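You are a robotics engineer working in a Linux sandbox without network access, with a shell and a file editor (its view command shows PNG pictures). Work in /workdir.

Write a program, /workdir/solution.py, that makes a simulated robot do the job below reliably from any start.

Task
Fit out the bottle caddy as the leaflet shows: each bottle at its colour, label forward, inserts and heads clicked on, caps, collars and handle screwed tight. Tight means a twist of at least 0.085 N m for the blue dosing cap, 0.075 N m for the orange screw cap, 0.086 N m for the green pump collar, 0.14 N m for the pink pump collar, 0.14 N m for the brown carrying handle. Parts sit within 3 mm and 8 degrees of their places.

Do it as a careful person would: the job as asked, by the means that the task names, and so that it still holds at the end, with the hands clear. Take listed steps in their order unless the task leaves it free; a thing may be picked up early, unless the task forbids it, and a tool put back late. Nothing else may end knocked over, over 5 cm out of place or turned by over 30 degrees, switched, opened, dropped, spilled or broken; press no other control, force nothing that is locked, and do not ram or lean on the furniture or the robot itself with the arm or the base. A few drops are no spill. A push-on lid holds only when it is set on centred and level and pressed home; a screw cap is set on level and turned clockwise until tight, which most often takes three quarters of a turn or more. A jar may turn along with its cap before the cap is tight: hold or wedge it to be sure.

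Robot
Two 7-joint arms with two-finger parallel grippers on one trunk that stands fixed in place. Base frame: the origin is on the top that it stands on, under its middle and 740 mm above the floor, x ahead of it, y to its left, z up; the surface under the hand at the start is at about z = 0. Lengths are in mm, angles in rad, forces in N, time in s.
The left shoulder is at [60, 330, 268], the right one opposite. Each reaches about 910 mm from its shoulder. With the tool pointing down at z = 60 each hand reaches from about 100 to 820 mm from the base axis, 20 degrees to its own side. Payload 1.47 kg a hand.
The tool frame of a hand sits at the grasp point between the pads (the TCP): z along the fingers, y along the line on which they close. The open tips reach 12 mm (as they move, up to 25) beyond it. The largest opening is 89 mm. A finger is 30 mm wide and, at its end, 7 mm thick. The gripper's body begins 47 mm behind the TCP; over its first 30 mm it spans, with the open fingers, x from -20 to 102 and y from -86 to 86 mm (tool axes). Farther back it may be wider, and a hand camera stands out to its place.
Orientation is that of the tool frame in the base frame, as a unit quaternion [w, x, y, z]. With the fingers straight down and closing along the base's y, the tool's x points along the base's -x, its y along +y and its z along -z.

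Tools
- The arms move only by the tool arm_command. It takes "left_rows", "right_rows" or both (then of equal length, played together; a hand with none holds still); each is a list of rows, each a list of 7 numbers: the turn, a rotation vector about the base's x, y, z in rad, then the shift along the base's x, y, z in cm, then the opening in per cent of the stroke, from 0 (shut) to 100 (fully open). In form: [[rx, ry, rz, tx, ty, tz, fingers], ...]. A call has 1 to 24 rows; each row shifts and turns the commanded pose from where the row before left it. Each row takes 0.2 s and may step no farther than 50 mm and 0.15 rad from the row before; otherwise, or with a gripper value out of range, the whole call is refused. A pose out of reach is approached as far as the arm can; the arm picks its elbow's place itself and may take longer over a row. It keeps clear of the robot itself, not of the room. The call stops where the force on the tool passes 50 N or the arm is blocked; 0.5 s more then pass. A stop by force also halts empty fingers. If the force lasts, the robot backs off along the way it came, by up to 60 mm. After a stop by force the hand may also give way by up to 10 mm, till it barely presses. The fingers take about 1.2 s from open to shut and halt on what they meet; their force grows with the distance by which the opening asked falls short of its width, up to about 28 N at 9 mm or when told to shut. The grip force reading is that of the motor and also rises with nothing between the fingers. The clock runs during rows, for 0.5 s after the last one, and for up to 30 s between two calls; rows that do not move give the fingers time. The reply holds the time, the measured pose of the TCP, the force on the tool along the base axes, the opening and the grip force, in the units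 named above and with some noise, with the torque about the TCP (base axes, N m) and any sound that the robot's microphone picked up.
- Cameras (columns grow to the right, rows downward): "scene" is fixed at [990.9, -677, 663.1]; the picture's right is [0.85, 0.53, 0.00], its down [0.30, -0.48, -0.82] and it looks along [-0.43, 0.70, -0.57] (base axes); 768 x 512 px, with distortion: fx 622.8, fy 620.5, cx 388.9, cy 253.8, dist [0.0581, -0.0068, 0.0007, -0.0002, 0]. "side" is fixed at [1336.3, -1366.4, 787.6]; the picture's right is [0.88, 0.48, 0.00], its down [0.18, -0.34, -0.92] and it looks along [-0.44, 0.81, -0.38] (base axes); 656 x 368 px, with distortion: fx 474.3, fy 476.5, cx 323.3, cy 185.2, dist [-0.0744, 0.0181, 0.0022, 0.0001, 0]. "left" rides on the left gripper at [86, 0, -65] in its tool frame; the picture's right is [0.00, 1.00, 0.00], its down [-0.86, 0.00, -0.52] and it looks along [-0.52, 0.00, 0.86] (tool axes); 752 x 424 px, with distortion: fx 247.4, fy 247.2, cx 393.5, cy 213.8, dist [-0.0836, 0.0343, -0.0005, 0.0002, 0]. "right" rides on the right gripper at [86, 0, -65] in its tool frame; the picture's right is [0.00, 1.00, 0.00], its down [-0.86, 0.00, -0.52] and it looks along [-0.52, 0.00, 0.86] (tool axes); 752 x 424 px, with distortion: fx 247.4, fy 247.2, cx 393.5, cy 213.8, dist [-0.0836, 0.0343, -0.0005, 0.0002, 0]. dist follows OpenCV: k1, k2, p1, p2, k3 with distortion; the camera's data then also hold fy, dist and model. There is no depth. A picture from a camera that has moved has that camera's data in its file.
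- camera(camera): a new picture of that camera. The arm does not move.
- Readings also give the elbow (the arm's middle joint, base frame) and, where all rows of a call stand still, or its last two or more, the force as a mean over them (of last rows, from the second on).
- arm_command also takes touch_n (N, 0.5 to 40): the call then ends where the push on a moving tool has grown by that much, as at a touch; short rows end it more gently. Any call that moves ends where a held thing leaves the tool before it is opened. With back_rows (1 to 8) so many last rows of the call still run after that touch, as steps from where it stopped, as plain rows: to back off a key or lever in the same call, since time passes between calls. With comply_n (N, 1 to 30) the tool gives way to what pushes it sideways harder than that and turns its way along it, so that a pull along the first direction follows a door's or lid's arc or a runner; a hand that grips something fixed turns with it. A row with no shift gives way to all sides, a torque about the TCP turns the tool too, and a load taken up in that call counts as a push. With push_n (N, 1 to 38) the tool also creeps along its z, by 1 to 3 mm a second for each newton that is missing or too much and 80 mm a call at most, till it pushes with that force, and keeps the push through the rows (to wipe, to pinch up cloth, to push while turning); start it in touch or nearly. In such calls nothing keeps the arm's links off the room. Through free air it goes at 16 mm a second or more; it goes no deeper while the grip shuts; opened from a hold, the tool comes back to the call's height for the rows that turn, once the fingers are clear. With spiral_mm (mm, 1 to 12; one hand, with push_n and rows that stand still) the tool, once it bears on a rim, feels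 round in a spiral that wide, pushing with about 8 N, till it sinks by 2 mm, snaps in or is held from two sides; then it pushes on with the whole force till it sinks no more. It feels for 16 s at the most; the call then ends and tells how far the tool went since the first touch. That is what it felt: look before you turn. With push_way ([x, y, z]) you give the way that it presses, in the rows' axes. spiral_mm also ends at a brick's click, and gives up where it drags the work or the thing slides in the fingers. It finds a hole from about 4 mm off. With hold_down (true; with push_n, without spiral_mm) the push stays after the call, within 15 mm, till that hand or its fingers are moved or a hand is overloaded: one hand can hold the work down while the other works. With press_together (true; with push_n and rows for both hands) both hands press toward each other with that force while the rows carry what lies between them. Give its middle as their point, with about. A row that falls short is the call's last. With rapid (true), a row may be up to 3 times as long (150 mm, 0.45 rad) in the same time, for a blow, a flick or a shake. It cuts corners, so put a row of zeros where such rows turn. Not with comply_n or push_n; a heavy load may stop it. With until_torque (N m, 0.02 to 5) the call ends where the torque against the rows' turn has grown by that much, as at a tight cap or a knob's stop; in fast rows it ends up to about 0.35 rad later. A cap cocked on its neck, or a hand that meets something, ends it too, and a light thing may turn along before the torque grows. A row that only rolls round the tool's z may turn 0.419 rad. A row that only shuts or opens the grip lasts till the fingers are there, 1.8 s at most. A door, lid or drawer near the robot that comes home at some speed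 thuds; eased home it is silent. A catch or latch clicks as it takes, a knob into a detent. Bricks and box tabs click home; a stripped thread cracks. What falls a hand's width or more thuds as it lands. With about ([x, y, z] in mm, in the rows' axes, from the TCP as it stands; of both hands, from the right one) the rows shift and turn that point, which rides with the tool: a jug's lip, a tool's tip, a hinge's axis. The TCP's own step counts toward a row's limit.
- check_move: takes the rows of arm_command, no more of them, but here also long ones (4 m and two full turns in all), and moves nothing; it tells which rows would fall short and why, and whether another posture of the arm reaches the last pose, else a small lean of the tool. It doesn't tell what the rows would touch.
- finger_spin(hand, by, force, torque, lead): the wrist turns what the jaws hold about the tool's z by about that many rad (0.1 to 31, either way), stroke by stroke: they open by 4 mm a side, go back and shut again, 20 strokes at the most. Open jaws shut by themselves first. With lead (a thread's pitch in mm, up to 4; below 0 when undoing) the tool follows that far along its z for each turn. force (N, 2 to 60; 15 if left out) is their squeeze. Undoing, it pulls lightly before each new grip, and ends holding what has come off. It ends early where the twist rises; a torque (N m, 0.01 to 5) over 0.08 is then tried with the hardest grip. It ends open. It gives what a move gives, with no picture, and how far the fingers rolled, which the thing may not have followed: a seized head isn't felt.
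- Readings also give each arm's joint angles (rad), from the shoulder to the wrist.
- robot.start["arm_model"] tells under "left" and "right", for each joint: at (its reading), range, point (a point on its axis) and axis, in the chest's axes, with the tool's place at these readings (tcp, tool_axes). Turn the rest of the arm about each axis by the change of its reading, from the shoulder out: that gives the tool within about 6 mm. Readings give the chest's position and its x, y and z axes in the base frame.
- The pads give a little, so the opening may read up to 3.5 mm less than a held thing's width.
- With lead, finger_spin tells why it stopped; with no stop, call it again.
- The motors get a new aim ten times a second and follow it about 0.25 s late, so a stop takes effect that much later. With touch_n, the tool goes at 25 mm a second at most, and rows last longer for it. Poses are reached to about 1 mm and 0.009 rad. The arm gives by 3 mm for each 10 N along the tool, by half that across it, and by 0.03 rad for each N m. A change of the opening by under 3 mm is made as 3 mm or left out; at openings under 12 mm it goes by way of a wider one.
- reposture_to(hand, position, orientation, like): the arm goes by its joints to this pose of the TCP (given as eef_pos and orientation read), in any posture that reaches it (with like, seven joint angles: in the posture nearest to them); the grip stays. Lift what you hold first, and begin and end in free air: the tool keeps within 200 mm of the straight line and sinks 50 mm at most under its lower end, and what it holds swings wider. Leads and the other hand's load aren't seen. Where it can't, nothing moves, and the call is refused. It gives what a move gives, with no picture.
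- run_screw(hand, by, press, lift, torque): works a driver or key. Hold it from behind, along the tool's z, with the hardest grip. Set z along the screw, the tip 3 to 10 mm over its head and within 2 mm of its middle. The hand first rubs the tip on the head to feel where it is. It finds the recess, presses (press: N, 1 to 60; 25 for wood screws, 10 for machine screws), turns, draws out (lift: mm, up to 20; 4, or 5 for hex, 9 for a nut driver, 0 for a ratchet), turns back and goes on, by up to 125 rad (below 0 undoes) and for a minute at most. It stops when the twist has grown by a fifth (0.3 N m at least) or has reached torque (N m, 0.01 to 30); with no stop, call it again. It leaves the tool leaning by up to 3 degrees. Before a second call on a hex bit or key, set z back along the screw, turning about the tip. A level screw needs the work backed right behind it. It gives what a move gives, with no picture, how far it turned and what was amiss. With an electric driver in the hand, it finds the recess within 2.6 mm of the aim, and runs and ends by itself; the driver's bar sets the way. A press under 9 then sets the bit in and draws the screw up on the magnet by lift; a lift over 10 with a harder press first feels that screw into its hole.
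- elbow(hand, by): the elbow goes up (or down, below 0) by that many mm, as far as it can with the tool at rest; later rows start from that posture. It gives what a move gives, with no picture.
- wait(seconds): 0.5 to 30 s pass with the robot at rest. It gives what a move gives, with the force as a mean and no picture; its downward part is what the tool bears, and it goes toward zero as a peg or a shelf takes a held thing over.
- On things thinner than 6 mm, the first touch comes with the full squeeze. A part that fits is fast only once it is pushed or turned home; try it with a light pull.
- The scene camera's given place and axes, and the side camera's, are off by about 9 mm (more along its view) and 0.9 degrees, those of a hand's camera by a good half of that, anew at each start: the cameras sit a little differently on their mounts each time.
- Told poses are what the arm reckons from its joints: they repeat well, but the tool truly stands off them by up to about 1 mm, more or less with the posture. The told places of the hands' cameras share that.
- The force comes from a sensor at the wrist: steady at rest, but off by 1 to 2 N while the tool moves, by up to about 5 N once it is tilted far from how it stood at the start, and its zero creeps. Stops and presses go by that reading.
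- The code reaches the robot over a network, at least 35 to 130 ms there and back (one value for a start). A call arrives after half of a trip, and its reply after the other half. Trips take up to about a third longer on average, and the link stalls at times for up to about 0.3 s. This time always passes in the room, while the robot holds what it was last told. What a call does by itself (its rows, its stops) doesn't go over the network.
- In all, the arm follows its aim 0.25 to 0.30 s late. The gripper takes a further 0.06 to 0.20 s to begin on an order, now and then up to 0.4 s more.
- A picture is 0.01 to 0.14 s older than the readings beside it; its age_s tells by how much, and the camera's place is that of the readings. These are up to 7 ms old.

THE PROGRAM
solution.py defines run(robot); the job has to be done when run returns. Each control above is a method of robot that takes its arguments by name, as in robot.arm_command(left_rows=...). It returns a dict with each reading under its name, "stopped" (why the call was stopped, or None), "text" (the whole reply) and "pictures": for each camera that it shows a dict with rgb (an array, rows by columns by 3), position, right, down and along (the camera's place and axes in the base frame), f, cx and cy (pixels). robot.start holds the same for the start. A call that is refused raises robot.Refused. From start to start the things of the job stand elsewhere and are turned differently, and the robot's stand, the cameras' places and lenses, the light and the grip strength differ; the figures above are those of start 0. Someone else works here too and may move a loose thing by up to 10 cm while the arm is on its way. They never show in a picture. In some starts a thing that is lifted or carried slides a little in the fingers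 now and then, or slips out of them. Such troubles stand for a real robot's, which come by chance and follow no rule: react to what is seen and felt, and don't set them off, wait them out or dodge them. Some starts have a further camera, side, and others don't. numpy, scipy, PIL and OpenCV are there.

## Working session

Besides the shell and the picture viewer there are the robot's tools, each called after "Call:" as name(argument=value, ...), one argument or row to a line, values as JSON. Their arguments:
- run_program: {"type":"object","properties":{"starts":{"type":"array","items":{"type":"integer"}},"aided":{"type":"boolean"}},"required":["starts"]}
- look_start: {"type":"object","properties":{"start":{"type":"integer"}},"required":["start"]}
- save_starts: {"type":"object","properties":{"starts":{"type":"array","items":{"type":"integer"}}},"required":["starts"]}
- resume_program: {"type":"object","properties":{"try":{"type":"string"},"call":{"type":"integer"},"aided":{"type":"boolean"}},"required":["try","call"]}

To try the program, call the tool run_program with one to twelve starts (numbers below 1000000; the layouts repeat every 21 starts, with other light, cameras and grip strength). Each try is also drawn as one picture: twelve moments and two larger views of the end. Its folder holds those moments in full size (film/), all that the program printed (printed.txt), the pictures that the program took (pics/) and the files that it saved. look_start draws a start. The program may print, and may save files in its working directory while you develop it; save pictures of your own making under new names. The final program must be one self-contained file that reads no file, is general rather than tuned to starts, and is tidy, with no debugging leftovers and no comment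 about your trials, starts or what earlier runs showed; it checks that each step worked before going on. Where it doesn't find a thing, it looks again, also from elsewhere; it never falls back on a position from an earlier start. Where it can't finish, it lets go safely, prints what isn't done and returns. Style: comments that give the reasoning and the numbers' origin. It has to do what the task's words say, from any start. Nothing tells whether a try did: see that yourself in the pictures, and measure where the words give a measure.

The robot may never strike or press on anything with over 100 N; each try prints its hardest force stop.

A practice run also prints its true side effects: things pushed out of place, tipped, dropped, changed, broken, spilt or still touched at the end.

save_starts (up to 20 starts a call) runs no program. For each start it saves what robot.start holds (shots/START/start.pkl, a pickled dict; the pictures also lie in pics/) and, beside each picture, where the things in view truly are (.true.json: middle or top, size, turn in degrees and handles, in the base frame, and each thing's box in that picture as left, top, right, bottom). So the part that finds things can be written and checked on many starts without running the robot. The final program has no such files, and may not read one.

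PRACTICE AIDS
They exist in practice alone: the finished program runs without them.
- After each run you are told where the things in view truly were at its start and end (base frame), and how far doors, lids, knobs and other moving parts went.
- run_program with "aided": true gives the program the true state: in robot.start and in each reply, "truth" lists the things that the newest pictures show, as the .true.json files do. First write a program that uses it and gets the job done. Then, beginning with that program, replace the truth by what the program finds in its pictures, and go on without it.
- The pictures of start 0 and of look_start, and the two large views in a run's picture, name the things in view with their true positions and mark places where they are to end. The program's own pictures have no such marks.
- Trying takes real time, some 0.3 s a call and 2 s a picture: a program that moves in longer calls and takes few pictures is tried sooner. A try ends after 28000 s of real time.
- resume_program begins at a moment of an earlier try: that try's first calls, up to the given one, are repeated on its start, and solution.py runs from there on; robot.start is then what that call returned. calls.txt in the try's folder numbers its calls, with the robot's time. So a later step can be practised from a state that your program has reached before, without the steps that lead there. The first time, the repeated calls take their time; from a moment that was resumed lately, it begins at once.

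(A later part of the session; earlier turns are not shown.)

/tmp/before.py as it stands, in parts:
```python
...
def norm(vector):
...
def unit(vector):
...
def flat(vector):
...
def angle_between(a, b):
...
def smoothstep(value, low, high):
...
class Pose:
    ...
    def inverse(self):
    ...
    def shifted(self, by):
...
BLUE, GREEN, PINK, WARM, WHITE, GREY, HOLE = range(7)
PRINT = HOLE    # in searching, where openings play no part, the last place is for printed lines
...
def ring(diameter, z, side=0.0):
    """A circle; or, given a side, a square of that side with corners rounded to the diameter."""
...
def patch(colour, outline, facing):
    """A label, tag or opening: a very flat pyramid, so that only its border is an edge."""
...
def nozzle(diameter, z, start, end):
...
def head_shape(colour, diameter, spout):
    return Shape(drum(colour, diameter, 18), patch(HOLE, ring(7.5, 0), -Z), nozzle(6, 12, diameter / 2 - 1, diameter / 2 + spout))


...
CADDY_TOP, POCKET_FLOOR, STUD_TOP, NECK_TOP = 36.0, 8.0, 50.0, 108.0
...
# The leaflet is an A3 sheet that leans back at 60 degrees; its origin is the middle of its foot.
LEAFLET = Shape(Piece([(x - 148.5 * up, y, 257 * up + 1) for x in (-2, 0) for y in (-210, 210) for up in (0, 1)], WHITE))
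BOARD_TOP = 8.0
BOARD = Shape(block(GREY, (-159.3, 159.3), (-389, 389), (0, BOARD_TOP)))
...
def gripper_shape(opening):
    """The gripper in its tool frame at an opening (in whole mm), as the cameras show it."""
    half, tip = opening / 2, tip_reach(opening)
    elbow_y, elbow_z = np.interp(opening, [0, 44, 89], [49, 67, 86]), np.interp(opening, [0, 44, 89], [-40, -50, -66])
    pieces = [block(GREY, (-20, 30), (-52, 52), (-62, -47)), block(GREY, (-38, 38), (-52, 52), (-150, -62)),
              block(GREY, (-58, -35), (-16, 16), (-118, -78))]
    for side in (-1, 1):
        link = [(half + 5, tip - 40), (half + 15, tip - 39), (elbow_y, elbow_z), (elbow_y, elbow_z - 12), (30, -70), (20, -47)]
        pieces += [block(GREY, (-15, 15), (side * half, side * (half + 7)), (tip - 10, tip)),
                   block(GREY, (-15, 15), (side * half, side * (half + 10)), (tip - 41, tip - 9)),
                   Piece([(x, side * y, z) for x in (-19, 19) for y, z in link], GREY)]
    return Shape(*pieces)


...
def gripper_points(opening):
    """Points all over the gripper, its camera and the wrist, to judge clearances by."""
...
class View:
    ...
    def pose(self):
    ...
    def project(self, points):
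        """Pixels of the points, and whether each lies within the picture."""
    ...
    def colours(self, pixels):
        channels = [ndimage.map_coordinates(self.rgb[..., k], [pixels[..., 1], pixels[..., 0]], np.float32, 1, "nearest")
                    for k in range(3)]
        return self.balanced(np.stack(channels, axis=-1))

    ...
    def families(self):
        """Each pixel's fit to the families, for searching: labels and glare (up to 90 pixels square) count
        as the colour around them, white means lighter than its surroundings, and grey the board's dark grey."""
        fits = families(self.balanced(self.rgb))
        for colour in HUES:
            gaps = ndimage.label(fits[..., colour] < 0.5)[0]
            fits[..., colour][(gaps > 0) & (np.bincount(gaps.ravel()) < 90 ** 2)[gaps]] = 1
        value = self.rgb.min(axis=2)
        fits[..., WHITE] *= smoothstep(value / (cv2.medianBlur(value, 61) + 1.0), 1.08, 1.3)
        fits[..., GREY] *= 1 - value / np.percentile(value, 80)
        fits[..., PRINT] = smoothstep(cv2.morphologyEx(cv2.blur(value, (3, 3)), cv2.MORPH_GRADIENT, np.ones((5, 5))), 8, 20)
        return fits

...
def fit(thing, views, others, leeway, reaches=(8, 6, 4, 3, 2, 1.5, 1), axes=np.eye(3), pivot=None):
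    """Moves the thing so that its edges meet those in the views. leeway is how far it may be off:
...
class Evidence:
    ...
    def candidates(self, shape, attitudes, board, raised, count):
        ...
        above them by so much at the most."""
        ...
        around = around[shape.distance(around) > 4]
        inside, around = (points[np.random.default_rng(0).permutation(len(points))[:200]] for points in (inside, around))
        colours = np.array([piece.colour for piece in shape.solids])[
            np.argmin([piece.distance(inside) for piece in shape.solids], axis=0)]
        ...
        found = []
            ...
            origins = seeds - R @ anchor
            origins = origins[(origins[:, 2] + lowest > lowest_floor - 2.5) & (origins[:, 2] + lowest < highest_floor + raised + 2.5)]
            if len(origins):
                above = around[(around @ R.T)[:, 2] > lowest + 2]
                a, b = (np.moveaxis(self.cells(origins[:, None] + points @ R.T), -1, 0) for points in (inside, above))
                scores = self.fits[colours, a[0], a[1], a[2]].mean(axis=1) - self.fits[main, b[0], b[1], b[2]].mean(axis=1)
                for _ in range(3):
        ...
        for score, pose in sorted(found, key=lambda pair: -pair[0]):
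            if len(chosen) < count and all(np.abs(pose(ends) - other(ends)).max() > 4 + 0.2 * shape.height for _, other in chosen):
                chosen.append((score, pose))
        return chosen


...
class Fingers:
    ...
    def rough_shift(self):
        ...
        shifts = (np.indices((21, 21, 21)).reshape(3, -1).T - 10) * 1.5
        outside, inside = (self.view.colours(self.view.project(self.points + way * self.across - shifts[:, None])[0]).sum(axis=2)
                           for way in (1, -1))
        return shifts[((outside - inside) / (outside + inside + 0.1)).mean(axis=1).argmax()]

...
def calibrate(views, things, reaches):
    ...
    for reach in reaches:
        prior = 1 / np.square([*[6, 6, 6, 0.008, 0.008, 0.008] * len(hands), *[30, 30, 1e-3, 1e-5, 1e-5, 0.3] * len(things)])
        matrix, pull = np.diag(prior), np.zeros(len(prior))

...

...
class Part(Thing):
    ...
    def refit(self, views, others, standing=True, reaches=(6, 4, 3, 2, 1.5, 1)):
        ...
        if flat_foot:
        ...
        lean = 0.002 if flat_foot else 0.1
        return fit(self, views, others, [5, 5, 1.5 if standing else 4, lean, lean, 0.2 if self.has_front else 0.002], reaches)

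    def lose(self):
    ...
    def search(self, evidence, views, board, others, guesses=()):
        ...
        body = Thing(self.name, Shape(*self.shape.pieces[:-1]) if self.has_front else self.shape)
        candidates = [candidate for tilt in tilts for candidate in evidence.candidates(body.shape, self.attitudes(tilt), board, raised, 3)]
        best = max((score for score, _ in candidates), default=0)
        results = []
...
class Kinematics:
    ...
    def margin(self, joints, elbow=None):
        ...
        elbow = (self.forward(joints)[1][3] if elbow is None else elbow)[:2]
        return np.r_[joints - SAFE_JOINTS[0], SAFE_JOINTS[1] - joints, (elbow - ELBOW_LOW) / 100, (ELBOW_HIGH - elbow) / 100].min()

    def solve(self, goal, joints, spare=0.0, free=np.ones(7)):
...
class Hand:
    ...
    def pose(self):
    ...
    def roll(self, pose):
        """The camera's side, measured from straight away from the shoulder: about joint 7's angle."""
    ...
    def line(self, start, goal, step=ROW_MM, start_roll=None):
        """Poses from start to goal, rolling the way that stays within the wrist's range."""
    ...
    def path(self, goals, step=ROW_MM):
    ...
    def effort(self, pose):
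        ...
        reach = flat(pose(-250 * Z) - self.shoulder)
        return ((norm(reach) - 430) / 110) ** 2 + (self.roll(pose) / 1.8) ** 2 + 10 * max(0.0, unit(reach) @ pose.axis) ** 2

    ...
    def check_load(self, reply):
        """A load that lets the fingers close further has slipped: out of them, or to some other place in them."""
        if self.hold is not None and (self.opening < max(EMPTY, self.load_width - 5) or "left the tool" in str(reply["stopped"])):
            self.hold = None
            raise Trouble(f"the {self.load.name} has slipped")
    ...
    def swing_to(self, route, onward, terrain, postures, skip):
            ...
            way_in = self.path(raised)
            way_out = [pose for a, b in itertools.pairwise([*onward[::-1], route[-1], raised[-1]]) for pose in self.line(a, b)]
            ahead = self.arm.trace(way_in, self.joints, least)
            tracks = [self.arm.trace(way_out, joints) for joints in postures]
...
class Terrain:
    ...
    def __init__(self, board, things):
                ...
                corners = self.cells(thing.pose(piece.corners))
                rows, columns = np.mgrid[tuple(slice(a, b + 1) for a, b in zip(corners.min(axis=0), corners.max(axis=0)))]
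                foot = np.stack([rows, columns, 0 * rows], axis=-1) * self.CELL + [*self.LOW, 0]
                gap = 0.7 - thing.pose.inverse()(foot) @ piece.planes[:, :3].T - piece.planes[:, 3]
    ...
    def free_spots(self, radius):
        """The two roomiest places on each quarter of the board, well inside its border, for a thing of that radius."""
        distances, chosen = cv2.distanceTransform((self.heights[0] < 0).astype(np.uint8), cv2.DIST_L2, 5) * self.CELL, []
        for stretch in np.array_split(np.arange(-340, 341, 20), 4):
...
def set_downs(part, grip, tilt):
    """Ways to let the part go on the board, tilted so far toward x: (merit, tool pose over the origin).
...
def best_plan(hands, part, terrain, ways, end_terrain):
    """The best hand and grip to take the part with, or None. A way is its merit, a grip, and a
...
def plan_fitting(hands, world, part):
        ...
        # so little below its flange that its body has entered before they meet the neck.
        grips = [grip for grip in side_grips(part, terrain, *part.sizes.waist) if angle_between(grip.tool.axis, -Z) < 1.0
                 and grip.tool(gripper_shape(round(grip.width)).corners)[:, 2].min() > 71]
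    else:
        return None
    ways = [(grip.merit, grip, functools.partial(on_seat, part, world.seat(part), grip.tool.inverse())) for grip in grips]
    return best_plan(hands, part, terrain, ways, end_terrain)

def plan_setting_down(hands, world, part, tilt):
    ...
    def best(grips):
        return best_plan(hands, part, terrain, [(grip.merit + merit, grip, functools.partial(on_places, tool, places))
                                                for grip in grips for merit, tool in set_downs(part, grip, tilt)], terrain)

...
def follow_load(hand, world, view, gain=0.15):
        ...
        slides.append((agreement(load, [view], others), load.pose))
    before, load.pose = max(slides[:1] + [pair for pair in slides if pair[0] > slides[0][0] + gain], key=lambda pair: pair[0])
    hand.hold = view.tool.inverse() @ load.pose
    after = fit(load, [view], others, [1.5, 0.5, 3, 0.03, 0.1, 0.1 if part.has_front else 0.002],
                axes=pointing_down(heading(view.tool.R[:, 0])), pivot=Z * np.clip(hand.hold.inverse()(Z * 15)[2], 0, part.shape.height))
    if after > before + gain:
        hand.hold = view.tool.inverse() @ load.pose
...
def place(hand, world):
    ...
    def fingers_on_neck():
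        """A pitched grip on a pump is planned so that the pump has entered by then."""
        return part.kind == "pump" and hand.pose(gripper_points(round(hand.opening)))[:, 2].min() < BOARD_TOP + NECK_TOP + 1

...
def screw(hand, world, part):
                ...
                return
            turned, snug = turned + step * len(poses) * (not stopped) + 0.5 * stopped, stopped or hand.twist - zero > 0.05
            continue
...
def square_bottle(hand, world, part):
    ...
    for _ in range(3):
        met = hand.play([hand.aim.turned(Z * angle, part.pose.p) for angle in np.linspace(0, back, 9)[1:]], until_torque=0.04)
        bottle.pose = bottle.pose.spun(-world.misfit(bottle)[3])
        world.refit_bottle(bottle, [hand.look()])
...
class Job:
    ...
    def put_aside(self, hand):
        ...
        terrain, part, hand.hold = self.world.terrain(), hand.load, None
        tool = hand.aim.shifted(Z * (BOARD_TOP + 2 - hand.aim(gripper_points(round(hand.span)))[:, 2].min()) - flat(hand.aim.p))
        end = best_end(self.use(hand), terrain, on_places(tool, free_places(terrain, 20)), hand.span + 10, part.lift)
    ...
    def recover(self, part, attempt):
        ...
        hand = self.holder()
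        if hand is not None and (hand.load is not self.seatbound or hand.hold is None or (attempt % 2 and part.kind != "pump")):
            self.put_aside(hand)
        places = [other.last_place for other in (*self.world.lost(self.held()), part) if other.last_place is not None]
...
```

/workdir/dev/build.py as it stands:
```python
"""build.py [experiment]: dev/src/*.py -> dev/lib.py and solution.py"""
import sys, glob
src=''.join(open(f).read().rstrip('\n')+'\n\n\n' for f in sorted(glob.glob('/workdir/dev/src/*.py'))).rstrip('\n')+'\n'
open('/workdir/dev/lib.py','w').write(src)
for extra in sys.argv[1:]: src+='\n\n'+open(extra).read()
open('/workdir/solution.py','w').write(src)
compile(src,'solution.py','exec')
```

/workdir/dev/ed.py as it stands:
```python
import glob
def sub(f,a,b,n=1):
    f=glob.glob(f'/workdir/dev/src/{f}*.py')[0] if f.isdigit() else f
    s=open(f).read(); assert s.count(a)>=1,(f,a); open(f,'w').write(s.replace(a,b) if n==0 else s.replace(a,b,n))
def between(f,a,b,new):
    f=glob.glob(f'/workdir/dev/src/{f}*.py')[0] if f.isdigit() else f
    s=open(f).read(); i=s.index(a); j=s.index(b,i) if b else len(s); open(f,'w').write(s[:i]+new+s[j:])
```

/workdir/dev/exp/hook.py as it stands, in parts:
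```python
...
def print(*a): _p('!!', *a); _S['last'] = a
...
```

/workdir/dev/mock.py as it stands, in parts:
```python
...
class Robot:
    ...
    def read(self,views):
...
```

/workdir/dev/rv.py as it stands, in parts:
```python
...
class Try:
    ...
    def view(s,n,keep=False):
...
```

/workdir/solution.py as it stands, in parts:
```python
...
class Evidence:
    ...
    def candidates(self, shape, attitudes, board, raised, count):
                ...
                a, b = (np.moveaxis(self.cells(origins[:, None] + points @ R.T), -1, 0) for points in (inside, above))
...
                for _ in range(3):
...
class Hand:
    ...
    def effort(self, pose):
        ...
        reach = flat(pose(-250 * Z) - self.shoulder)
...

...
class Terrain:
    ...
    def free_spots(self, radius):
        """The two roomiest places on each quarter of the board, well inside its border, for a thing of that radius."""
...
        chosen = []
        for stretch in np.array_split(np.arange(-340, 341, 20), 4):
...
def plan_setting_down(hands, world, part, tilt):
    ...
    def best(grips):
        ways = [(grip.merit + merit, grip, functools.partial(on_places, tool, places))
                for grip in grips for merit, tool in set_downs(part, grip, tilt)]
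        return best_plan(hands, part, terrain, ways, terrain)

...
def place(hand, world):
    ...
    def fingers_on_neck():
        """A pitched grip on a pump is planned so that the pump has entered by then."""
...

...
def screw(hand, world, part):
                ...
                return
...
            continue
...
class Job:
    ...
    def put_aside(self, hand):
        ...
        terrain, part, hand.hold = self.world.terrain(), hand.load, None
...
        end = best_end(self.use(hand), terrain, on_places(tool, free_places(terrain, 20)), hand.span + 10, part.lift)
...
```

```bash
cd /workdir/dev; cat > /tmp/wrap.py <<'EOF'
import sys; sys.path.insert(0,'/workdir/dev')
from ed import sub
sub('10','patch(HOLE, ring(7.5, 0), -Z), nozzle(','patch(HOLE, ring(7.5, 0), -Z),\n                 nozzle(')
sub('10','257 * up + 1) for x in (-2, 0)','257 * up + 1)\n                       for x in (-2, 0)')
sub('10','(elbow_y, elbow_z), (elbow_y, elbow_z - 12), (30','(elbow_y, elbow_z),\n                (elbow_y, elbow_z - 12), (30')
sub('20','pixels[..., 0]], np.float32, 1, "nearest")\n                    for k in range(3)]','pixels[..., 0]],\n                                            np.float32, 1, "nearest") for k in range(3)]')
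sub('20','fits[..., PRINT] = smoothstep(cv2.morphologyEx(cv2.blur(value, (3, 3)), cv2.MORPH_GRADIENT, np.ones((5, 5))), 8, 20)','fits[..., PRINT] = smoothstep(\n            cv2.morphologyEx(cv2.blur(value, (3, 3)), cv2.MORPH_GRADIENT, np.ones((5, 5))), 8, 20)')
sub('22','[:200]] for points in (inside, around))','[:200]]\n                          for points in (inside, around))')
sub('22','lowest_floor - 2.5) & (origins','lowest_floor - 2.5)\n                              & (origins')
sub('22','scores = self.fits[colours, a[0], a[1], a[2]].mean(axis=1) - self.fits[main, b[0], b[1], b[2]].mean(axis=1)','scores = (self.fits[colours, a[0], a[1], a[2]].mean(axis=1)\n                          - self.fits[main, b[0], b[1], b[2]].mean(axis=1))')
sub('22','4 + 0.2 * shape.height for _, other in chosen):','4 + 0.2 * shape.height\n                                           for _, other in chosen):')
sub('24','outside, inside = (self.view.colours(self.view.project(self.points + way * self.across - shifts[:, None])[0]).sum(axis=2)\n                           for way in (1, -1))','outside, inside = (\n            self.view.colours(self.view.project(self.points + way * self.across - shifts[:, None])[0]).sum(axis=2)\n            for way in (1, -1))')
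sub('24','* len(hands), *[30','* len(hands),\n                               *[30')
sub('26','return fit(self, views, others, [5, 5, 1.5 if standing','return fit(self, views, others,\n                   [5, 5, 1.5 if standing')
sub('26','[candidate for tilt in tilts for candidate in evidence','[candidate for tilt in tilts\n                      for candidate in evidence')
sub('30','SAFE_JOINTS[1] - joints, (elbow','SAFE_JOINTS[1] - joints,\n                     (elbow')
sub('30','return ((norm(reach) - 430) / 110) ** 2 + (self.roll(pose) / 1.8) ** 2 + 10 * max(0.0, unit(reach) @ pose.axis) ** 2','return (((norm(reach) - 430) / 110) ** 2 + (self.roll(pose) / 1.8) ** 2\n                + 10 * max(0.0, unit(reach) @ pose.axis) ** 2)')
sub('30','self.load_width - 5) or "left','self.load_width - 5)\n                                      or "left')
sub('30','route[-1], raised[-1]]) for pose in self.line(a, b)]','route[-1], raised[-1]])\n                       for pose in self.line(a, b)]')
sub('40','np.mgrid[tuple(slice(a, b + 1) for a, b in zip(','np.mgrid[tuple(slice(a, b + 1)\n                                               for a, b in zip(')
sub('40','distances, chosen = cv2.distanceTransform((self.heights[0] < 0).astype(np.uint8), cv2.DIST_L2, 5) * self.CELL, []','distances = cv2.distanceTransform((self.heights[0] < 0).astype(np.uint8), cv2.DIST_L2, 5) * self.CELL\n        chosen = []')
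sub('45','*part.sizes.waist) if angle_between(grip.tool.axis, -Z) < 1.0','*part.sizes.waist)\n                 if angle_between(grip.tool.axis, -Z) < 1.0')
sub('45','grip.tool.inverse())) for grip in grips]','grip.tool.inverse()))\n            for grip in grips]')
sub('45','''        return best_plan(hands, part, terrain, [(grip.merit + merit, grip, functools.partial(on_places, tool, places))
                                                for grip in grips for merit, tool in set_downs(part, grip, tilt)], terrain)''','''        ways = [(grip.merit + merit, grip, functools.partial(on_places, tool, places))
                for grip in grips for merit, tool in set_downs(part, grip, tilt)]
        return best_plan(hands, part, terrain, ways, terrain)''')
sub('50','slides[0][0] + gain], key=','slides[0][0] + gain],\n                            key=')
sub('50','view.tool.R[:, 0])), pivot=Z','view.tool.R[:, 0])),\n                pivot=Z')
sub('50','return part.kind == "pump" and hand.pose(gripper_points(round(hand.opening)))[:, 2].min() < BOARD_TOP + NECK_TOP + 1','return (part.kind == "pump"\n                and hand.pose(gripper_points(round(hand.opening)))[:, 2].min() < BOARD_TOP + NECK_TOP + 1)')
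sub('50','turned, snug = turned + step * len(poses) * (not stopped) + 0.5 * stopped, stopped or hand.twist - zero > 0.05','turned += 0.5 if stopped else step * len(poses)\n            snug = stopped or hand.twist - zero > 0.05')
sub('50','np.linspace(0, back, 9)[1:]], until_torque=0.04)','np.linspace(0, back, 9)[1:]],\n                        until_torque=0.04)')
sub('60','tool = hand.aim.shifted(Z * (BOARD_TOP + 2 - hand.aim(gripper_points(round(hand.span)))[:, 2].min()) - flat(hand.aim.p))','lowest = hand.aim(gripper_points(round(hand.span)))[:, 2].min()\n        tool = hand.aim.shifted(Z * (BOARD_TOP + 2 - lowest) - flat(hand.aim.p))')
sub('60','hand.hold is None or (attempt % 2','hand.hold is None\n                                 or (attempt % 2')
EOF
if [ "$(grep -cE '.{121,}' ../solution.py)" = 29 ]; then python /tmp/wrap.py; fi
python build.py; grep -nE '.{121,}' ../solution.py
python - <<'EOF'
import ast, difflib
a,b=[ast.unparse(ast.parse(open(f).read())).splitlines() for f in ('/tmp/before.py','/workdir/solution.py')]
for l in difflib.unified_diff(a,b,n=0,lineterm=''): print(l)
EOF
grep -nE "open\(|pickle|truth|hook" ../solution.py; cp ../solution.py plain_036.py
```

```text
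--- 
+++ 
@@ -1155 +1155,2 @@
-        distances, chosen = (cv2.distanceTransform((self.heights[0] < 0).astype(np.uint8), cv2.DIST_L2, 5) * self.CELL, [])
+        distances = cv2.distanceTransform((self.heights[0] < 0).astype(np.uint8), cv2.DIST_L2, 5) * self.CELL
+        chosen = []
@@ -1467 +1468,2 @@
-        return best_plan(hands, part, terrain, [(grip.merit + merit, grip, functools.partial(on_places, tool, places)) for grip in grips for merit, tool in set_downs(part, grip, tilt)], terrain)
+        ways = [(grip.merit + merit, grip, functools.partial(on_places, tool, places)) for grip in grips for merit, tool in set_downs(part, grip, tilt)]
+        return best_plan(hands, part, terrain, ways, terrain)
@@ -1689 +1691,2 @@
-            turned, snug = (turned + step * len(poses) * (not stopped) + 0.5 * stopped, stopped or hand.twist - zero > 0.05)
+            turned += 0.5 if stopped else step * len(poses)
+            snug = stopped or hand.twist - zero > 0.05
@@ -1870 +1873,2 @@
-        tool = hand.aim.shifted(Z * (BOARD_TOP + 2 - hand.aim(gripper_points(round(hand.span)))[:, 2].min()) - flat(hand.aim.p))
+        lowest = hand.aim(gripper_points(round(hand.span)))[:, 2].min()
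+        tool = hand.aim.shifted(Z * (BOARD_TOP + 2 - lowest) - flat(hand.aim.p))
```

Call:
run_program(
  starts=[105,106,107,108,109,110,111,112,113,114],
)

```text
start 105: the program ran to its end; ended at 1770 s after 1232 calls; force stops 0; side effects: none; picture: runs/036_start105/film.png
truly, at the start (base frame, mm): wooden bottle caddy middle [394.0, 64.0, 33.0], turned -107.0 degrees; blue bottle middle [405.0, -387.0, 22.0], turned -154.0 degrees; green bottle middle [501.0, -172.0, 58.0], turned -108.0 degrees; orange bottle middle [432.0, -240.0, 58.0], turned -4.0 degrees; pink bottle middle [364.0, -144.0, 58.0], turned -5.0 degrees; thin spray pump middle [399.0, 274.0, 71.0], turned 90.0 degrees; thick foam pump middle [558.0, 369.0, 20.0], turned 0.0 degrees; pale blue pour spout middle [657.0, -285.0, 15.0], turned 119.0 degrees; blue dosing cap middle [562.0, -275.0, 24.0], turned 7.0 degrees; pale orange dropper plug middle [529.0, 18.0, 17.0], turned -119.0 degrees; orange screw cap middle [538.0, -69.0, 22.0], turned -130.0 degrees; green pump collar middle [611.0, 193.0, 17.0], turned 92.0 degrees; green spray head middle [634.0, 336.0, 17.0], turned -105.0 degrees; pink pump collar middle [504.0, 273.0, 17.0], turned 90.0 degrees; pink foam head middle [476.0, 373.0, 17.0], turned -59.0 degrees; brown carrying handle middle [643.0, 102.0, 17.0], turned 53.0 degrees
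truly, at the end (base frame, mm): wooden bottle caddy middle [395.0, 64.0, 33.0], turned -107.0 degrees; blue bottle middle [430.0, 178.0, 66.0], turned -107.0 degrees; green bottle middle [410.0, 112.0, 66.0], turned -106.0 degrees; orange bottle middle [381.0, 16.0, 66.0], turned -105.0 degrees; pink bottle middle [360.0, -51.0, 66.0], turned -106.0 degrees; thin spray pump middle [411.0, 112.0, 84.0], turned 81.0 degrees; thick foam pump middle [359.0, -51.0, 83.0], turned 137.0 degrees; pale blue pour spout middle [430.0, 178.0, 119.0], turned -104.0 degrees; blue dosing cap middle [430.0, 178.0, 119.0], turned 61.0 degrees; pale orange dropper plug middle [381.0, 16.0, 117.0], turned -131.0 degrees; orange screw cap middle [381.0, 16.0, 117.0], turned -108.0 degrees; green pump collar middle [410.0, 112.0, 112.0], turned 115.0 degrees; green spray head middle [409.0, 112.0, 139.0], turned -106.0 degrees; pink pump collar middle [360.0, -51.0, 112.0], turned 51.0 degrees; pink foam head middle [354.0, -49.0, 139.0], turned -106.0 degrees; brown carrying handle middle [395.0, 64.0, 122.0], turned 80.0 degrees
The caddy is fitted out.

start 106: the program ran to its end; ended at 1848 s after 1293 calls; force stops 0; side effects: none; picture: runs/036_start106/film.png
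truly, at the start (base frame, mm): wooden bottle caddy middle [373.0, -74.0, 33.0], turned 97.0 degrees; blue bottle middle [321.0, -370.0, 58.0], turned 113.0 degrees; green bottle middle [486.0, -283.0, 58.0], turned 90.0 degrees; orange bottle middle [409.0, -451.0, 58.0], turned 112.0 degrees; pink bottle middle [386.0, -283.0, 58.0], turned 90.0 degrees; thin spray pump middle [385.0, 147.0, 71.0], turned 90.0 degrees; thick foam pump middle [505.0, 276.0, 21.0], turned -115.0 degrees; pale blue pour spout middle [613.0, -440.0, 19.0], turned -136.0 degrees; blue dosing cap middle [576.0, -355.0, 24.0], turned 90.0 degrees; pale orange dropper plug middle [481.0, -166.0, 17.0], turned 155.0 degrees; orange screw cap middle [576.0, -210.0, 22.0], turned 90.0 degrees; green pump collar middle [634.0, 67.0, 17.0], turned 77.0 degrees; green spray head middle [578.0, 186.0, 17.0], turned -148.0 degrees; pink pump collar middle [481.0, 94.0, 17.0], turned 101.0 degrees; pink foam head middle [524.0, 200.0, 17.0], turned 113.0 degrees; brown carrying handle middle [593.0, 8.0, 18.0], turned 78.0 degrees
truly, at the end (base frame, mm): wooden bottle caddy middle [372.0, -74.0, 33.0], turned 96.0 degrees; blue bottle middle [385.0, -193.0, 66.0], turned 98.0 degrees; green bottle middle [378.0, -124.0, 66.0], turned 97.0 degrees; orange bottle middle [366.0, -25.0, 66.0], turned 98.0 degrees; pink bottle middle [359.0, 45.0, 66.0], turned 97.0 degrees; thin spray pump middle [377.0, -124.0, 84.0], turned 35.0 degrees; thick foam pump middle [359.0, 46.0, 83.0], turned -102.0 degrees; pale blue pour spout middle [385.0, -193.0, 119.0], turned -100.0 degrees; blue dosing cap middle [385.0, -193.0, 119.0], turned 116.0 degrees; pale orange dropper plug middle [366.0, -25.0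, 117.0], turned -179.0 degrees; orange screw cap middle [366.0, -25.0, 117.0], turned 136.0 degrees; green pump collar middle [378.0, -124.0, 112.0], turned 97.0 degrees; green spray head middle [379.0, -124.0, 139.0], turned 98.0 degrees; pink pump collar middle [359.0, 45.0, 112.0], turned 94.0 degrees; pink foam head middle [365.0, 46.0, 140.0], turned 98.0 degrees; brown carrying handle middle [372.0, -74.0, 122.0], turned -150.0 degrees
The caddy is fitted out.

start 107: the program ran to its end; ended at 1899 s after 1239 calls; force stops 0; side effects: none; picture: runs/036_start107/film.png
truly, at the start (base frame, mm): wooden bottle caddy middle [402.0, -83.0, 33.0], turned -100.0 degrees; blue bottle middle [402.0, -378.0, 58.0], turned 90.0 degrees; green bottle middle [526.0, -257.0, 58.0], turned 9.0 degrees; orange bottle middle [503.0, -417.0, 58.0], turned -73.0 degrees; pink bottle middle [388.0, -305.0, 58.0], turned 123.0 degrees; thin spray pump middle [405.0, 137.0, 71.0], turned 90.0 degrees; thick foam pump middle [482.0, 192.0, 20.0], turned -11.0 degrees; pale blue pour spout middle [647.0, -266.0, 19.0], turned -69.0 degrees; blue dosing cap middle [572.0, -388.0, 24.0], turned -50.0 degrees; pale orange dropper plug middle [583.0, -35.0, 17.0], turned -139.0 degrees; orange screw cap middle [550.0, -159.0, 22.0], turned -172.0 degrees; green pump collar middle [562.0, 171.0, 17.0], turned -5.0 degrees; green spray head middle [573.0, 289.0, 17.0], turned 121.0 degrees; pink pump collar middle [513.0, 78.0, 17.0], turned 160.0 degrees; pink foam head middle [517.0, 216.0, 17.0], turned 90.0 degrees; brown carrying handle middle [629.0, 14.0, 19.0], turned -82.0 degrees
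truly, at the end (base frame, mm): wooden bottle caddy middle [400.0, -82.0, 33.0], turned -101.0 degrees; blue bottle middle [422.0, 36.0, 66.0], turned -99.0 degrees; green bottle middle [410.0, -32.0, 66.0], turned -98.0 degrees; orange bottle middle [391.0, -131.0, 66.0], turned -100.0 degrees; pink bottle middle [378.0, -199.0, 66.0], turned -100.0 degrees; thin spray pump middle [410.0, -32.0, 83.0], turned 56.0 degrees; thick foam pump middle [378.0, -199.0, 83.0], turned -111.0 degrees; pale blue pour spout middle [422.0, 36.0, 119.0], turned -31.0 degrees; blue dosing cap middle [422.0, 36.0, 119.0], turned 18.0 degrees; pale orange dropper plug middle [391.0, -131.0, 117.0], turned -132.0 degrees; orange screw cap middle [391.0, -131.0, 117.0], turned -152.0 degrees; green pump collar middle [410.0, -32.0, 112.0], turned 8.0 degrees; green spray head middle [409.0, -32.0, 139.0], turned -102.0 degrees; pink pump collar middle [378.0, -199.0, 112.0], turned 106.0 degrees; pink foam head middle [372.0, -198.0, 140.0], turned -101.0 degrees; brown carrying handle middle [400.0, -82.0, 122.0], turned 117.0 degrees
pink pump: the left arm stopped: out of reach
green head: the green head is not where it was
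The caddy is fitted out.

start 108: the program ran to its end; ended at 1973 s after 1355 calls; force stops 0; side effects: none; picture: runs/036_start108/film.png
truly, at the start (base frame, mm): wooden bottle caddy middle [420.0, 21.0, 33.0], turned 90.0 degrees; blue bottle middle [268.0, -289.0, 22.0], turned -39.0 degrees; green bottle middle [526.0, -208.0, 58.0], turned 26.0 degrees; orange bottle middle [521.0, -303.0, 58.0], turned -95.0 degrees; pink bottle middle [401.0, -210.0, 58.0], turned 135.0 degrees; thin spray pump middle [396.0, 236.0, 71.0], turned 90.0 degrees; thick foam pump middle [392.0, 360.0, 21.0], turned 92.0 degrees; pale blue pour spout middle [651.0, -345.0, 15.0], turned 124.0 degrees; blue dosing cap middle [596.0, -227.0, 24.0], turned -5.0 degrees; pale orange dropper plug middle [529.0, -19.0, 17.0], turned -65.0 degrees; orange screw cap middle [584.0, -122.0, 22.0], turned 90.0 degrees; green pump collar middle [619.0, 230.0, 17.0], turned 127.0 degrees; green spray head middle [554.0, 303.0, 17.0], turned -99.0 degrees; pink pump collar middle [525.0, 229.0, 17.0], turned -59.0 degrees; pink foam head middle [532.0, 377.0, 17.0], turned -88.0 degrees; brown carrying handle middle [606.0, 75.0, 18.0], turned -119.0 degrees
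truly, at the end (base frame, mm): wooden bottle caddy middle [419.0, 21.0, 33.0], turned 90.0 degrees; blue bottle middle [418.0, -99.0, 66.0], turned 90.0 degrees; green bottle middle [419.0, -29.0, 66.0], turned 91.0 degrees; orange bottle middle [420.0, 71.0, 66.0], turned 92.0 degrees; pink bottle middle [420.0, 141.0, 66.0], turned 90.0 degrees; thin spray pump middle [419.0, -29.0, 83.0], turned 47.0 degrees; thick foam pump middle [419.0, 141.0, 83.0], turned -80.0 degrees; pale blue pour spout middle [418.0, -99.0, 119.0], turned -137.0 degrees; blue dosing cap middle [418.0, -99.0, 119.0], turned 8.0 degrees; pale orange dropper plug middle [420.0, 71.0, 117.0], turned -49.0 degrees; orange screw cap middle [420.0, 71.0, 117.0], turned 127.0 degrees; green pump collar middle [419.0, -29.0, 112.0], turned 135.0 degrees; green spray head middle [420.0, -29.0, 139.0], turned 93.0 degrees; pink pump collar middle [420.0, 141.0, 112.0], turned -84.0 degrees; pink foam head middle [425.0, 141.0, 139.0], turned 90.0 degrees; brown carrying handle middle [419.0, 21.0, 122.0], turned -139.0 degrees
green pump: the pink pump is not where it was
The caddy is fitted out.

start 109: the program ran to its end; ended at 1833 s after 1225 calls; force stops 0; side effects: none; picture: runs/036_start109/film.png
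truly, at the start (base frame, mm): wooden bottle caddy middle [394.0, 45.0, 33.0], turned 73.0 degrees; blue bottle middle [417.0, -419.0, 22.0], turned -163.0 degrees; green bottle middle [526.0, -182.0, 58.0], turned 16.0 degrees; orange bottle middle [465.0, -282.0, 58.0], turned -177.0 degrees; pink bottle middle [365.0, -184.0, 58.0], turned 170.0 degrees; thin spray pump middle [400.0, 245.0, 71.0], turned 90.0 degrees; thick foam pump middle [604.0, 401.0, 21.0], turned 2.0 degrees; pale blue pour spout middle [644.0, 65.0, 19.0], turned 138.0 degrees; blue dosing cap middle [596.0, -341.0, 24.0], turned 33.0 degrees; pale orange dropper plug middle [555.0, 77.0, 17.0], turned 37.0 degrees; orange screw cap middle [590.0, -112.0, 22.0], turned 90.0 degrees; green pump collar middle [577.0, 207.0, 17.0], turned -33.0 degrees; green spray head middle [554.0, 345.0, 17.0], turned 91.0 degrees; pink pump collar middle [513.0, 236.0, 17.0], turned 114.0 degrees; pink foam head middle [480.0, 302.0, 17.0], turned 42.0 degrees; brown carrying handle middle [575.0, 125.0, 84.0], turned 90.0 degrees
truly, at the end (base frame, mm): wooden bottle caddy middle [393.0, 45.0, 33.0], turned 73.0 degrees; blue bottle middle [357.0, -70.0, 66.0], turned 74.0 degrees; green bottle middle [378.0, -3.0, 66.0], turned 73.0 degrees; orange bottle middle [408.0, 92.0, 66.0], turned 73.0 degrees; pink bottle middle [429.0, 159.0, 66.0], turned 74.0 degrees; thin spray pump middle [377.0, -3.0, 84.0], turned 48.0 degrees; thick foam pump middle [429.0, 159.0, 83.0], turned 2.0 degrees; pale blue pour spout middle [357.0, -70.0, 119.0], turned 123.0 degrees; blue dosing cap middle [357.0, -70.0, 119.0], turned 84.0 degrees; pale orange dropper plug middle [408.0, 92.0, 117.0], turned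 -131.0 degrees; orange screw cap middle [408.0, 92.0, 117.0], turned 121.0 degrees; green pump collar middle [378.0, -3.0, 112.0], turned 23.0 degrees; green spray head middle [379.0, -4.0, 139.0], turned 73.0 degrees; pink pump collar middle [429.0, 159.0, 112.0], turned 94.0 degrees; pink foam head middle [435.0, 158.0, 139.0], turned 74.0 degrees; brown carrying handle middle [393.0, 45.0, 122.0], turned 66.0 degrees
The caddy is fitted out.

start 110: the program ran to its end; ended at 1775 s after 1187 calls; force stops 0; side effects: none; picture: runs/036_start110/film.png
truly, at the start (base frame, mm): wooden bottle caddy middle [425.0, -70.0, 33.0], turned 90.0 degrees; blue bottle middle [382.0, -395.0, 58.0], turned -59.0 degrees; green bottle middle [559.0, -273.0, 58.0], turned 6.0 degrees; orange bottle middle [484.0, -360.0, 58.0], turned 138.0 degrees; pink bottle middle [378.0, -304.0, 58.0], turned -148.0 degrees; thin spray pump middle [400.0, 145.0, 71.0], turned 90.0 degrees; thick foam pump middle [575.0, 312.0, 20.0], turned -26.0 degrees; pale blue pour spout middle [635.0, -314.0, 19.0], turned 113.0 degrees; blue dosing cap middle [578.0, -444.0, 24.0], turned -100.0 degrees; pale orange dropper plug middle [515.0, -169.0, 17.0], turned 129.0 degrees; orange screw cap middle [590.0, -212.0, 22.0], turned 90.0 degrees; green pump collar middle [657.0, 78.0, 15.0], turned 171.0 degrees; green spray head middle [612.0, 241.0, 17.0], turned -103.0 degrees; pink pump collar middle [512.0, 103.0, 17.0], turned -161.0 degrees; pink foam head middle [477.0, 215.0, 17.0], turned 105.0 degrees; brown carrying handle middle [612.0, 7.0, 22.0], turned -14.0 degrees
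truly, at the end (base frame, mm): wooden bottle caddy middle [426.0, -71.0, 33.0], turned 89.0 degrees; blue bottle middle [425.0, -191.0, 66.0], turned 92.0 degrees; green bottle middle [425.0, -121.0, 66.0], turned 87.0 degrees; orange bottle middle [427.0, -21.0, 66.0], turned 90.0 degrees; pink bottle middle [427.0, 49.0, 66.0], turned 90.0 degrees; thin spray pump middle [425.0, -121.0, 83.0], turned 62.0 degrees; thick foam pump middle [427.0, 49.0, 83.0], turned -23.0 degrees; pale blue pour spout middle [425.0, -191.0, 119.0], turned 133.0 degrees; blue dosing cap middle [425.0, -191.0, 119.0], turned -63.0 degrees; pale orange dropper plug middle [427.0, -21.0, 117.0], turned 158.0 degrees; orange screw cap middle [427.0, -21.0, 117.0], turned 124.0 degrees; green pump collar middle [425.0, -121.0, 112.0], turned -138.0 degrees; green spray head middle [426.0, -121.0, 139.0], turned 91.0 degrees; pink pump collar middle [427.0, 49.0, 112.0], turned 171.0 degrees; pink foam head middle [433.0, 49.0, 140.0], turned 88.0 degrees; brown carrying handle middle [426.0, -71.0, 122.0], turned -152.0 degrees
The caddy is fitted out.

start 111: the program ran to its end; ended at 1666 s after 1204 calls; force stops 0; side effects: none; picture: runs/036_start111/film.png
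truly, at the start (base frame, mm): wooden bottle caddy middle [425.0, -70.0, 33.0], turned 90.0 degrees; blue bottle middle [385.0, -314.0, 58.0], turned -47.0 degrees; green bottle middle [500.0, -285.0, 58.0], turned 90.0 degrees; orange bottle middle [472.0, -416.0, 58.0], turned -111.0 degrees; pink bottle middle [342.0, -233.0, 58.0], turned 175.0 degrees; thin spray pump middle [400.0, 145.0, 71.0], turned 90.0 degrees; thick foam pump middle [604.0, 230.0, 20.0], turned 3.0 degrees; pale blue pour spout middle [507.0, -232.0, 19.0], turned 91.0 degrees; blue dosing cap middle [567.0, -457.0, 24.0], turned -69.0 degrees; pale orange dropper plug middle [524.0, -62.0, 17.0], turned 51.0 degrees; orange screw cap middle [590.0, -212.0, 22.0], turned 90.0 degrees; green pump collar middle [602.0, 65.0, 17.0], turned -14.0 degrees; green spray head middle [559.0, 227.0, 17.0], turned -40.0 degrees; pink pump collar middle [476.0, 165.0, 17.0], turned 118.0 degrees; pink foam head middle [482.0, 225.0, 17.0], turned -5.0 degrees; brown carrying handle middle [636.0, 14.0, 18.0], turned 67.0 degrees
truly, at the end (base frame, mm): wooden bottle caddy middle [425.0, -69.0, 33.0], turned 90.0 degrees; blue bottle middle [425.0, -189.0, 66.0], turned 91.0 degrees; green bottle middle [425.0, -119.0, 66.0], turned 91.0 degrees; orange bottle middle [425.0, -19.0, 66.0], turned 90.0 degrees; pink bottle middle [285.0, -63.0, 22.0], turned -180.0 degrees; thin spray pump middle [425.0, -119.0, 84.0], turned 83.0 degrees; thick foam pump middle [284.0, -47.0, 22.0], turned 0.0 degrees; pale blue pour spout middle [425.0, -189.0, 119.0], turned 92.0 degrees; blue dosing cap middle [425.0, -189.0, 119.0], turned -31.0 degrees; pale orange dropper plug middle [425.0, -19.0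, 117.0], turned 68.0 degrees; orange screw cap middle [425.0, -19.0, 117.0], turned 127.0 degrees; green pump collar middle [425.0, -119.0, 112.0], turned -48.0 degrees; green spray head middle [559.0, 227.0, 17.0], turned -40.0 degrees; pink pump collar middle [285.0, -18.0, 22.0], turned -180.0 degrees; pink foam head middle [496.0, 268.0, 17.0], turned 60.0 degrees; brown carrying handle middle [637.0, 14.0, 18.0], turned 67.0 degrees
pink head: the pink head did not click
pink head: the pink bottle is not seen in its place
pink head: the pink bottle is not seen in its place
pink head: the pink bottle is not seen in its place
pink head: the pink bottle is not seen in its place
pink head: the pink bottle is not seen in its place
pink head: the pink bottle is not seen in its place
pink head: the pink bottle is not seen in its place
Giving up: the pink head could not be fitted.
Not done: brown handle, pink head, green head.

start 112: the program ran to its end; ended at 2007 s after 1327 calls; force stops 0; side effects: none; picture: runs/036_start112/film.png
truly, at the start (base frame, mm): wooden bottle caddy middle [425.0, -70.0, 33.0], turned 90.0 degrees; blue bottle middle [363.0, -363.0, 58.0], turned -2.0 degrees; green bottle middle [500.0, -285.0, 58.0], turned 90.0 degrees; orange bottle middle [456.0, -435.0, 58.0], turned -62.0 degrees; pink bottle middle [410.0, -288.0, 58.0], turned -2.0 degrees; thin spray pump middle [400.0, 145.0, 71.0], turned 90.0 degrees; thick foam pump middle [617.0, 289.0, 21.0], turned -83.0 degrees; pale blue pour spout middle [662.0, -422.0, 14.0], turned 33.0 degrees; blue dosing cap middle [599.0, -386.0, 24.0], turned -75.0 degrees; pale orange dropper plug middle [493.0, -15.0, 17.0], turned 159.0 degrees; orange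 screw cap middle [539.0, -218.0, 22.0], turned -98.0 degrees; green pump collar middle [604.0, 104.0, 17.0], turned 99.0 degrees; green spray head middle [570.0, 347.0, 7.0], turned -96.0 degrees; pink pump collar middle [512.0, 104.0, 17.0], turned 54.0 degrees; pink foam head middle [527.0, 182.0, 17.0], turned 102.0 degrees; brown carrying handle middle [638.0, 12.0, 19.0], turned 82.0 degrees
truly, at the end (base frame, mm): wooden bottle caddy middle [425.0, -70.0, 33.0], turned 90.0 degrees; blue bottle middle [425.0, -190.0, 66.0], turned 91.0 degrees; green bottle middle [425.0, -120.0, 66.0], turned 91.0 degrees; orange bottle middle [425.0, -20.0, 66.0], turned 91.0 degrees; pink bottle middle [425.0, 50.0, 66.0], turned 90.0 degrees; thin spray pump middle [425.0, -120.0, 84.0], turned 43.0 degrees; thick foam pump middle [425.0, 50.0, 83.0], turned -5.0 degrees; pale blue pour spout middle [425.0, -190.0, 119.0], turned -43.0 degrees; blue dosing cap middle [425.0, -190.0, 119.0], turned -44.0 degrees; pale orange dropper plug middle [425.0, -20.0, 117.0], turned 145.0 degrees; orange screw cap middle [425.0, -20.0, 117.0], turned -61.0 degrees; green pump collar middle [425.0, -120.0, 112.0], turned 116.0 degrees; green spray head middle [426.0, -120.0, 139.0], turned 89.0 degrees; pink pump collar middle [425.0, 50.0, 112.0], turned 16.0 degrees; pink foam head middle [431.0, 50.0, 140.0], turned 89.0 degrees; brown carrying handle middle [425.0, -70.0, 122.0], turned 144.0 degrees
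blue cap: the blue cap is not where it was
The caddy is fitted out.

start 113: the program ran to its end; ended at 2091 s after 1360 calls; force stops 0; side effects: none; picture: runs/036_start113/film.png
truly, at the start (base frame, mm): wooden bottle caddy middle [382.0, 44.0, 33.0], turned -98.0 degrees; blue bottle middle [332.0, -314.0, 58.0], turned 137.0 degrees; green bottle middle [523.0, -152.0, 58.0], turned -91.0 degrees; orange bottle middle [500.0, -221.0, 58.0], turned -156.0 degrees; pink bottle middle [377.0, -195.0, 58.0], turned 143.0 degrees; thin spray pump middle [400.0, 245.0, 71.0], turned 90.0 degrees; thick foam pump middle [621.0, 362.0, 20.0], turned -165.0 degrees; pale blue pour spout middle [622.0, -311.0, 19.0], turned 84.0 degrees; blue dosing cap middle [562.0, -355.0, 24.0], turned -43.0 degrees; pale orange dropper plug middle [498.0, -102.0, 17.0], turned 112.0 degrees; orange screw cap middle [590.0, -112.0, 22.0], turned 90.0 degrees; green pump collar middle [543.0, 168.0, 17.0], turned -142.0 degrees; green spray head middle [562.0, 319.0, 17.0], turned -179.0 degrees; pink pump collar middle [482.0, 247.0, 17.0], turned -151.0 degrees; pink foam head middle [463.0, 343.0, 17.0], turned -157.0 degrees; brown carrying handle middle [623.0, 88.0, 18.0], turned 103.0 degrees
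truly, at the end (base frame, mm): wooden bottle caddy middle [382.0, 44.0, 33.0], turned -98.0 degrees; blue bottle middle [399.0, 163.0, 66.0], turned -97.0 degrees; green bottle middle [389.0, 93.0, 66.0], turned -98.0 degrees; orange bottle middle [374.0, -5.0, 66.0], turned -98.0 degrees; pink bottle middle [364.0, -74.0, 66.0], turned -97.0 degrees; thin spray pump middle [390.0, 93.0, 84.0], turned 73.0 degrees; thick foam pump middle [364.0, -74.0, 83.0], turned 171.0 degrees; pale blue pour spout middle [399.0, 163.0, 119.0], turned 135.0 degrees; blue dosing cap middle [399.0, 163.0, 119.0], turned 16.0 degrees; orange screw cap middle [374.0, -5.0, 117.0], turned 113.0 degrees; green pump collar middle [389.0, 93.0, 112.0], turned -117.0 degrees; green spray head middle [389.0, 93.0, 140.0], turned -95.0 degrees; pink pump collar middle [364.0, -74.0, 112.0], turned 169.0 degrees; pink foam head middle [358.0, -73.0, 139.0], turned -100.0 degrees; brown carrying handle middle [382.0, 44.0, 122.0], turned -180.0 degrees; teal t-shirt middle [289.0, -543.0, 32.0], its own corners (two of the hem, then the upper outer ends) [[285.0, -464.0, 1.0], [293.0, -536.0, 1.0], [191.0, -592.0, 1.0], [365.0, -488.0, 1.0]], the middle of its top edge [266.0, -627.0, 5.0], 20% lying open
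blue bottle: the blue bottle has slipped
blue bottle: the right arm fell short of its aim
pink bottle: the pink bottle has slipped
orange insert: the orange insert is not where it was
The caddy is fitted out.

start 114: the program ran to its end; ended at 1816 s after 1269 calls; force stops 0; side effects: none; picture: runs/036_start114/film.png
truly, at the start (base frame, mm): wooden bottle caddy middle [431.0, -47.0, 33.0], turned 122.0 degrees; blue bottle middle [348.0, -434.0, 58.0], turned 20.0 degrees; green bottle middle [476.0, -286.0, 58.0], turned 90.0 degrees; orange bottle middle [491.0, -432.0, 58.0], turned 76.0 degrees; pink bottle middle [366.0, -248.0, 58.0], turned 88.0 degrees; thin spray pump middle [400.0, 145.0, 71.0], turned 90.0 degrees; thick foam pump middle [590.0, 351.0, 13.0], turned 141.0 degrees; pale blue pour spout middle [625.0, -415.0, 19.0], turned 55.0 degrees; blue dosing cap middle [561.0, -371.0, 24.0], turned -116.0 degrees; pale orange dropper plug middle [587.0, -106.0, 17.0], turned 113.0 degrees; orange screw cap middle [590.0, -212.0, 22.0], turned 90.0 degrees; green pump collar middle [646.0, 120.0, 17.0], turned -28.0 degrees; green spray head middle [639.0, 194.0, 17.0], turned 1.0 degrees; pink pump collar middle [484.0, 158.0, 17.0], turned -139.0 degrees; pink foam head middle [546.0, 270.0, 17.0], turned 81.0 degrees; brown carrying handle middle [576.0, -11.0, 22.0], turned -136.0 degrees
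truly, at the end (base frame, mm): wooden bottle caddy middle [432.0, -47.0, 33.0], turned 121.0 degrees; blue bottle middle [495.0, -149.0, 66.0], turned 122.0 degrees; green bottle middle [458.0, -90.0, 66.0], turned 123.0 degrees; orange bottle middle [406.0, -4.0, 66.0], turned 123.0 degrees; pink bottle middle [369.0, 55.0, 66.0], turned 122.0 degrees; thin spray pump middle [458.0, -90.0, 83.0], turned 43.0 degrees; thick foam pump middle [370.0, 55.0, 83.0], turned 148.0 degrees; pale blue pour spout middle [495.0, -149.0, 119.0], turned 85.0 degrees; blue dosing cap middle [495.0, -149.0, 119.0], turned -82.0 degrees; pale orange dropper plug middle [406.0, -4.0, 117.0], turned 145.0 degrees; orange screw cap middle [406.0, -4.0, 117.0], turned 134.0 degrees; green pump collar middle [458.0, -90.0, 112.0], turned -13.0 degrees; green spray head middle [459.0, -89.0, 139.0], turned 123.0 degrees; pink pump collar middle [369.0, 55.0, 112.0], turned -171.0 degrees; pink foam head middle [375.0, 58.0, 140.0], turned 122.0 degrees; brown carrying handle middle [432.0, -47.0, 122.0], turned 87.0 degrees
The caddy is fitted out.
```

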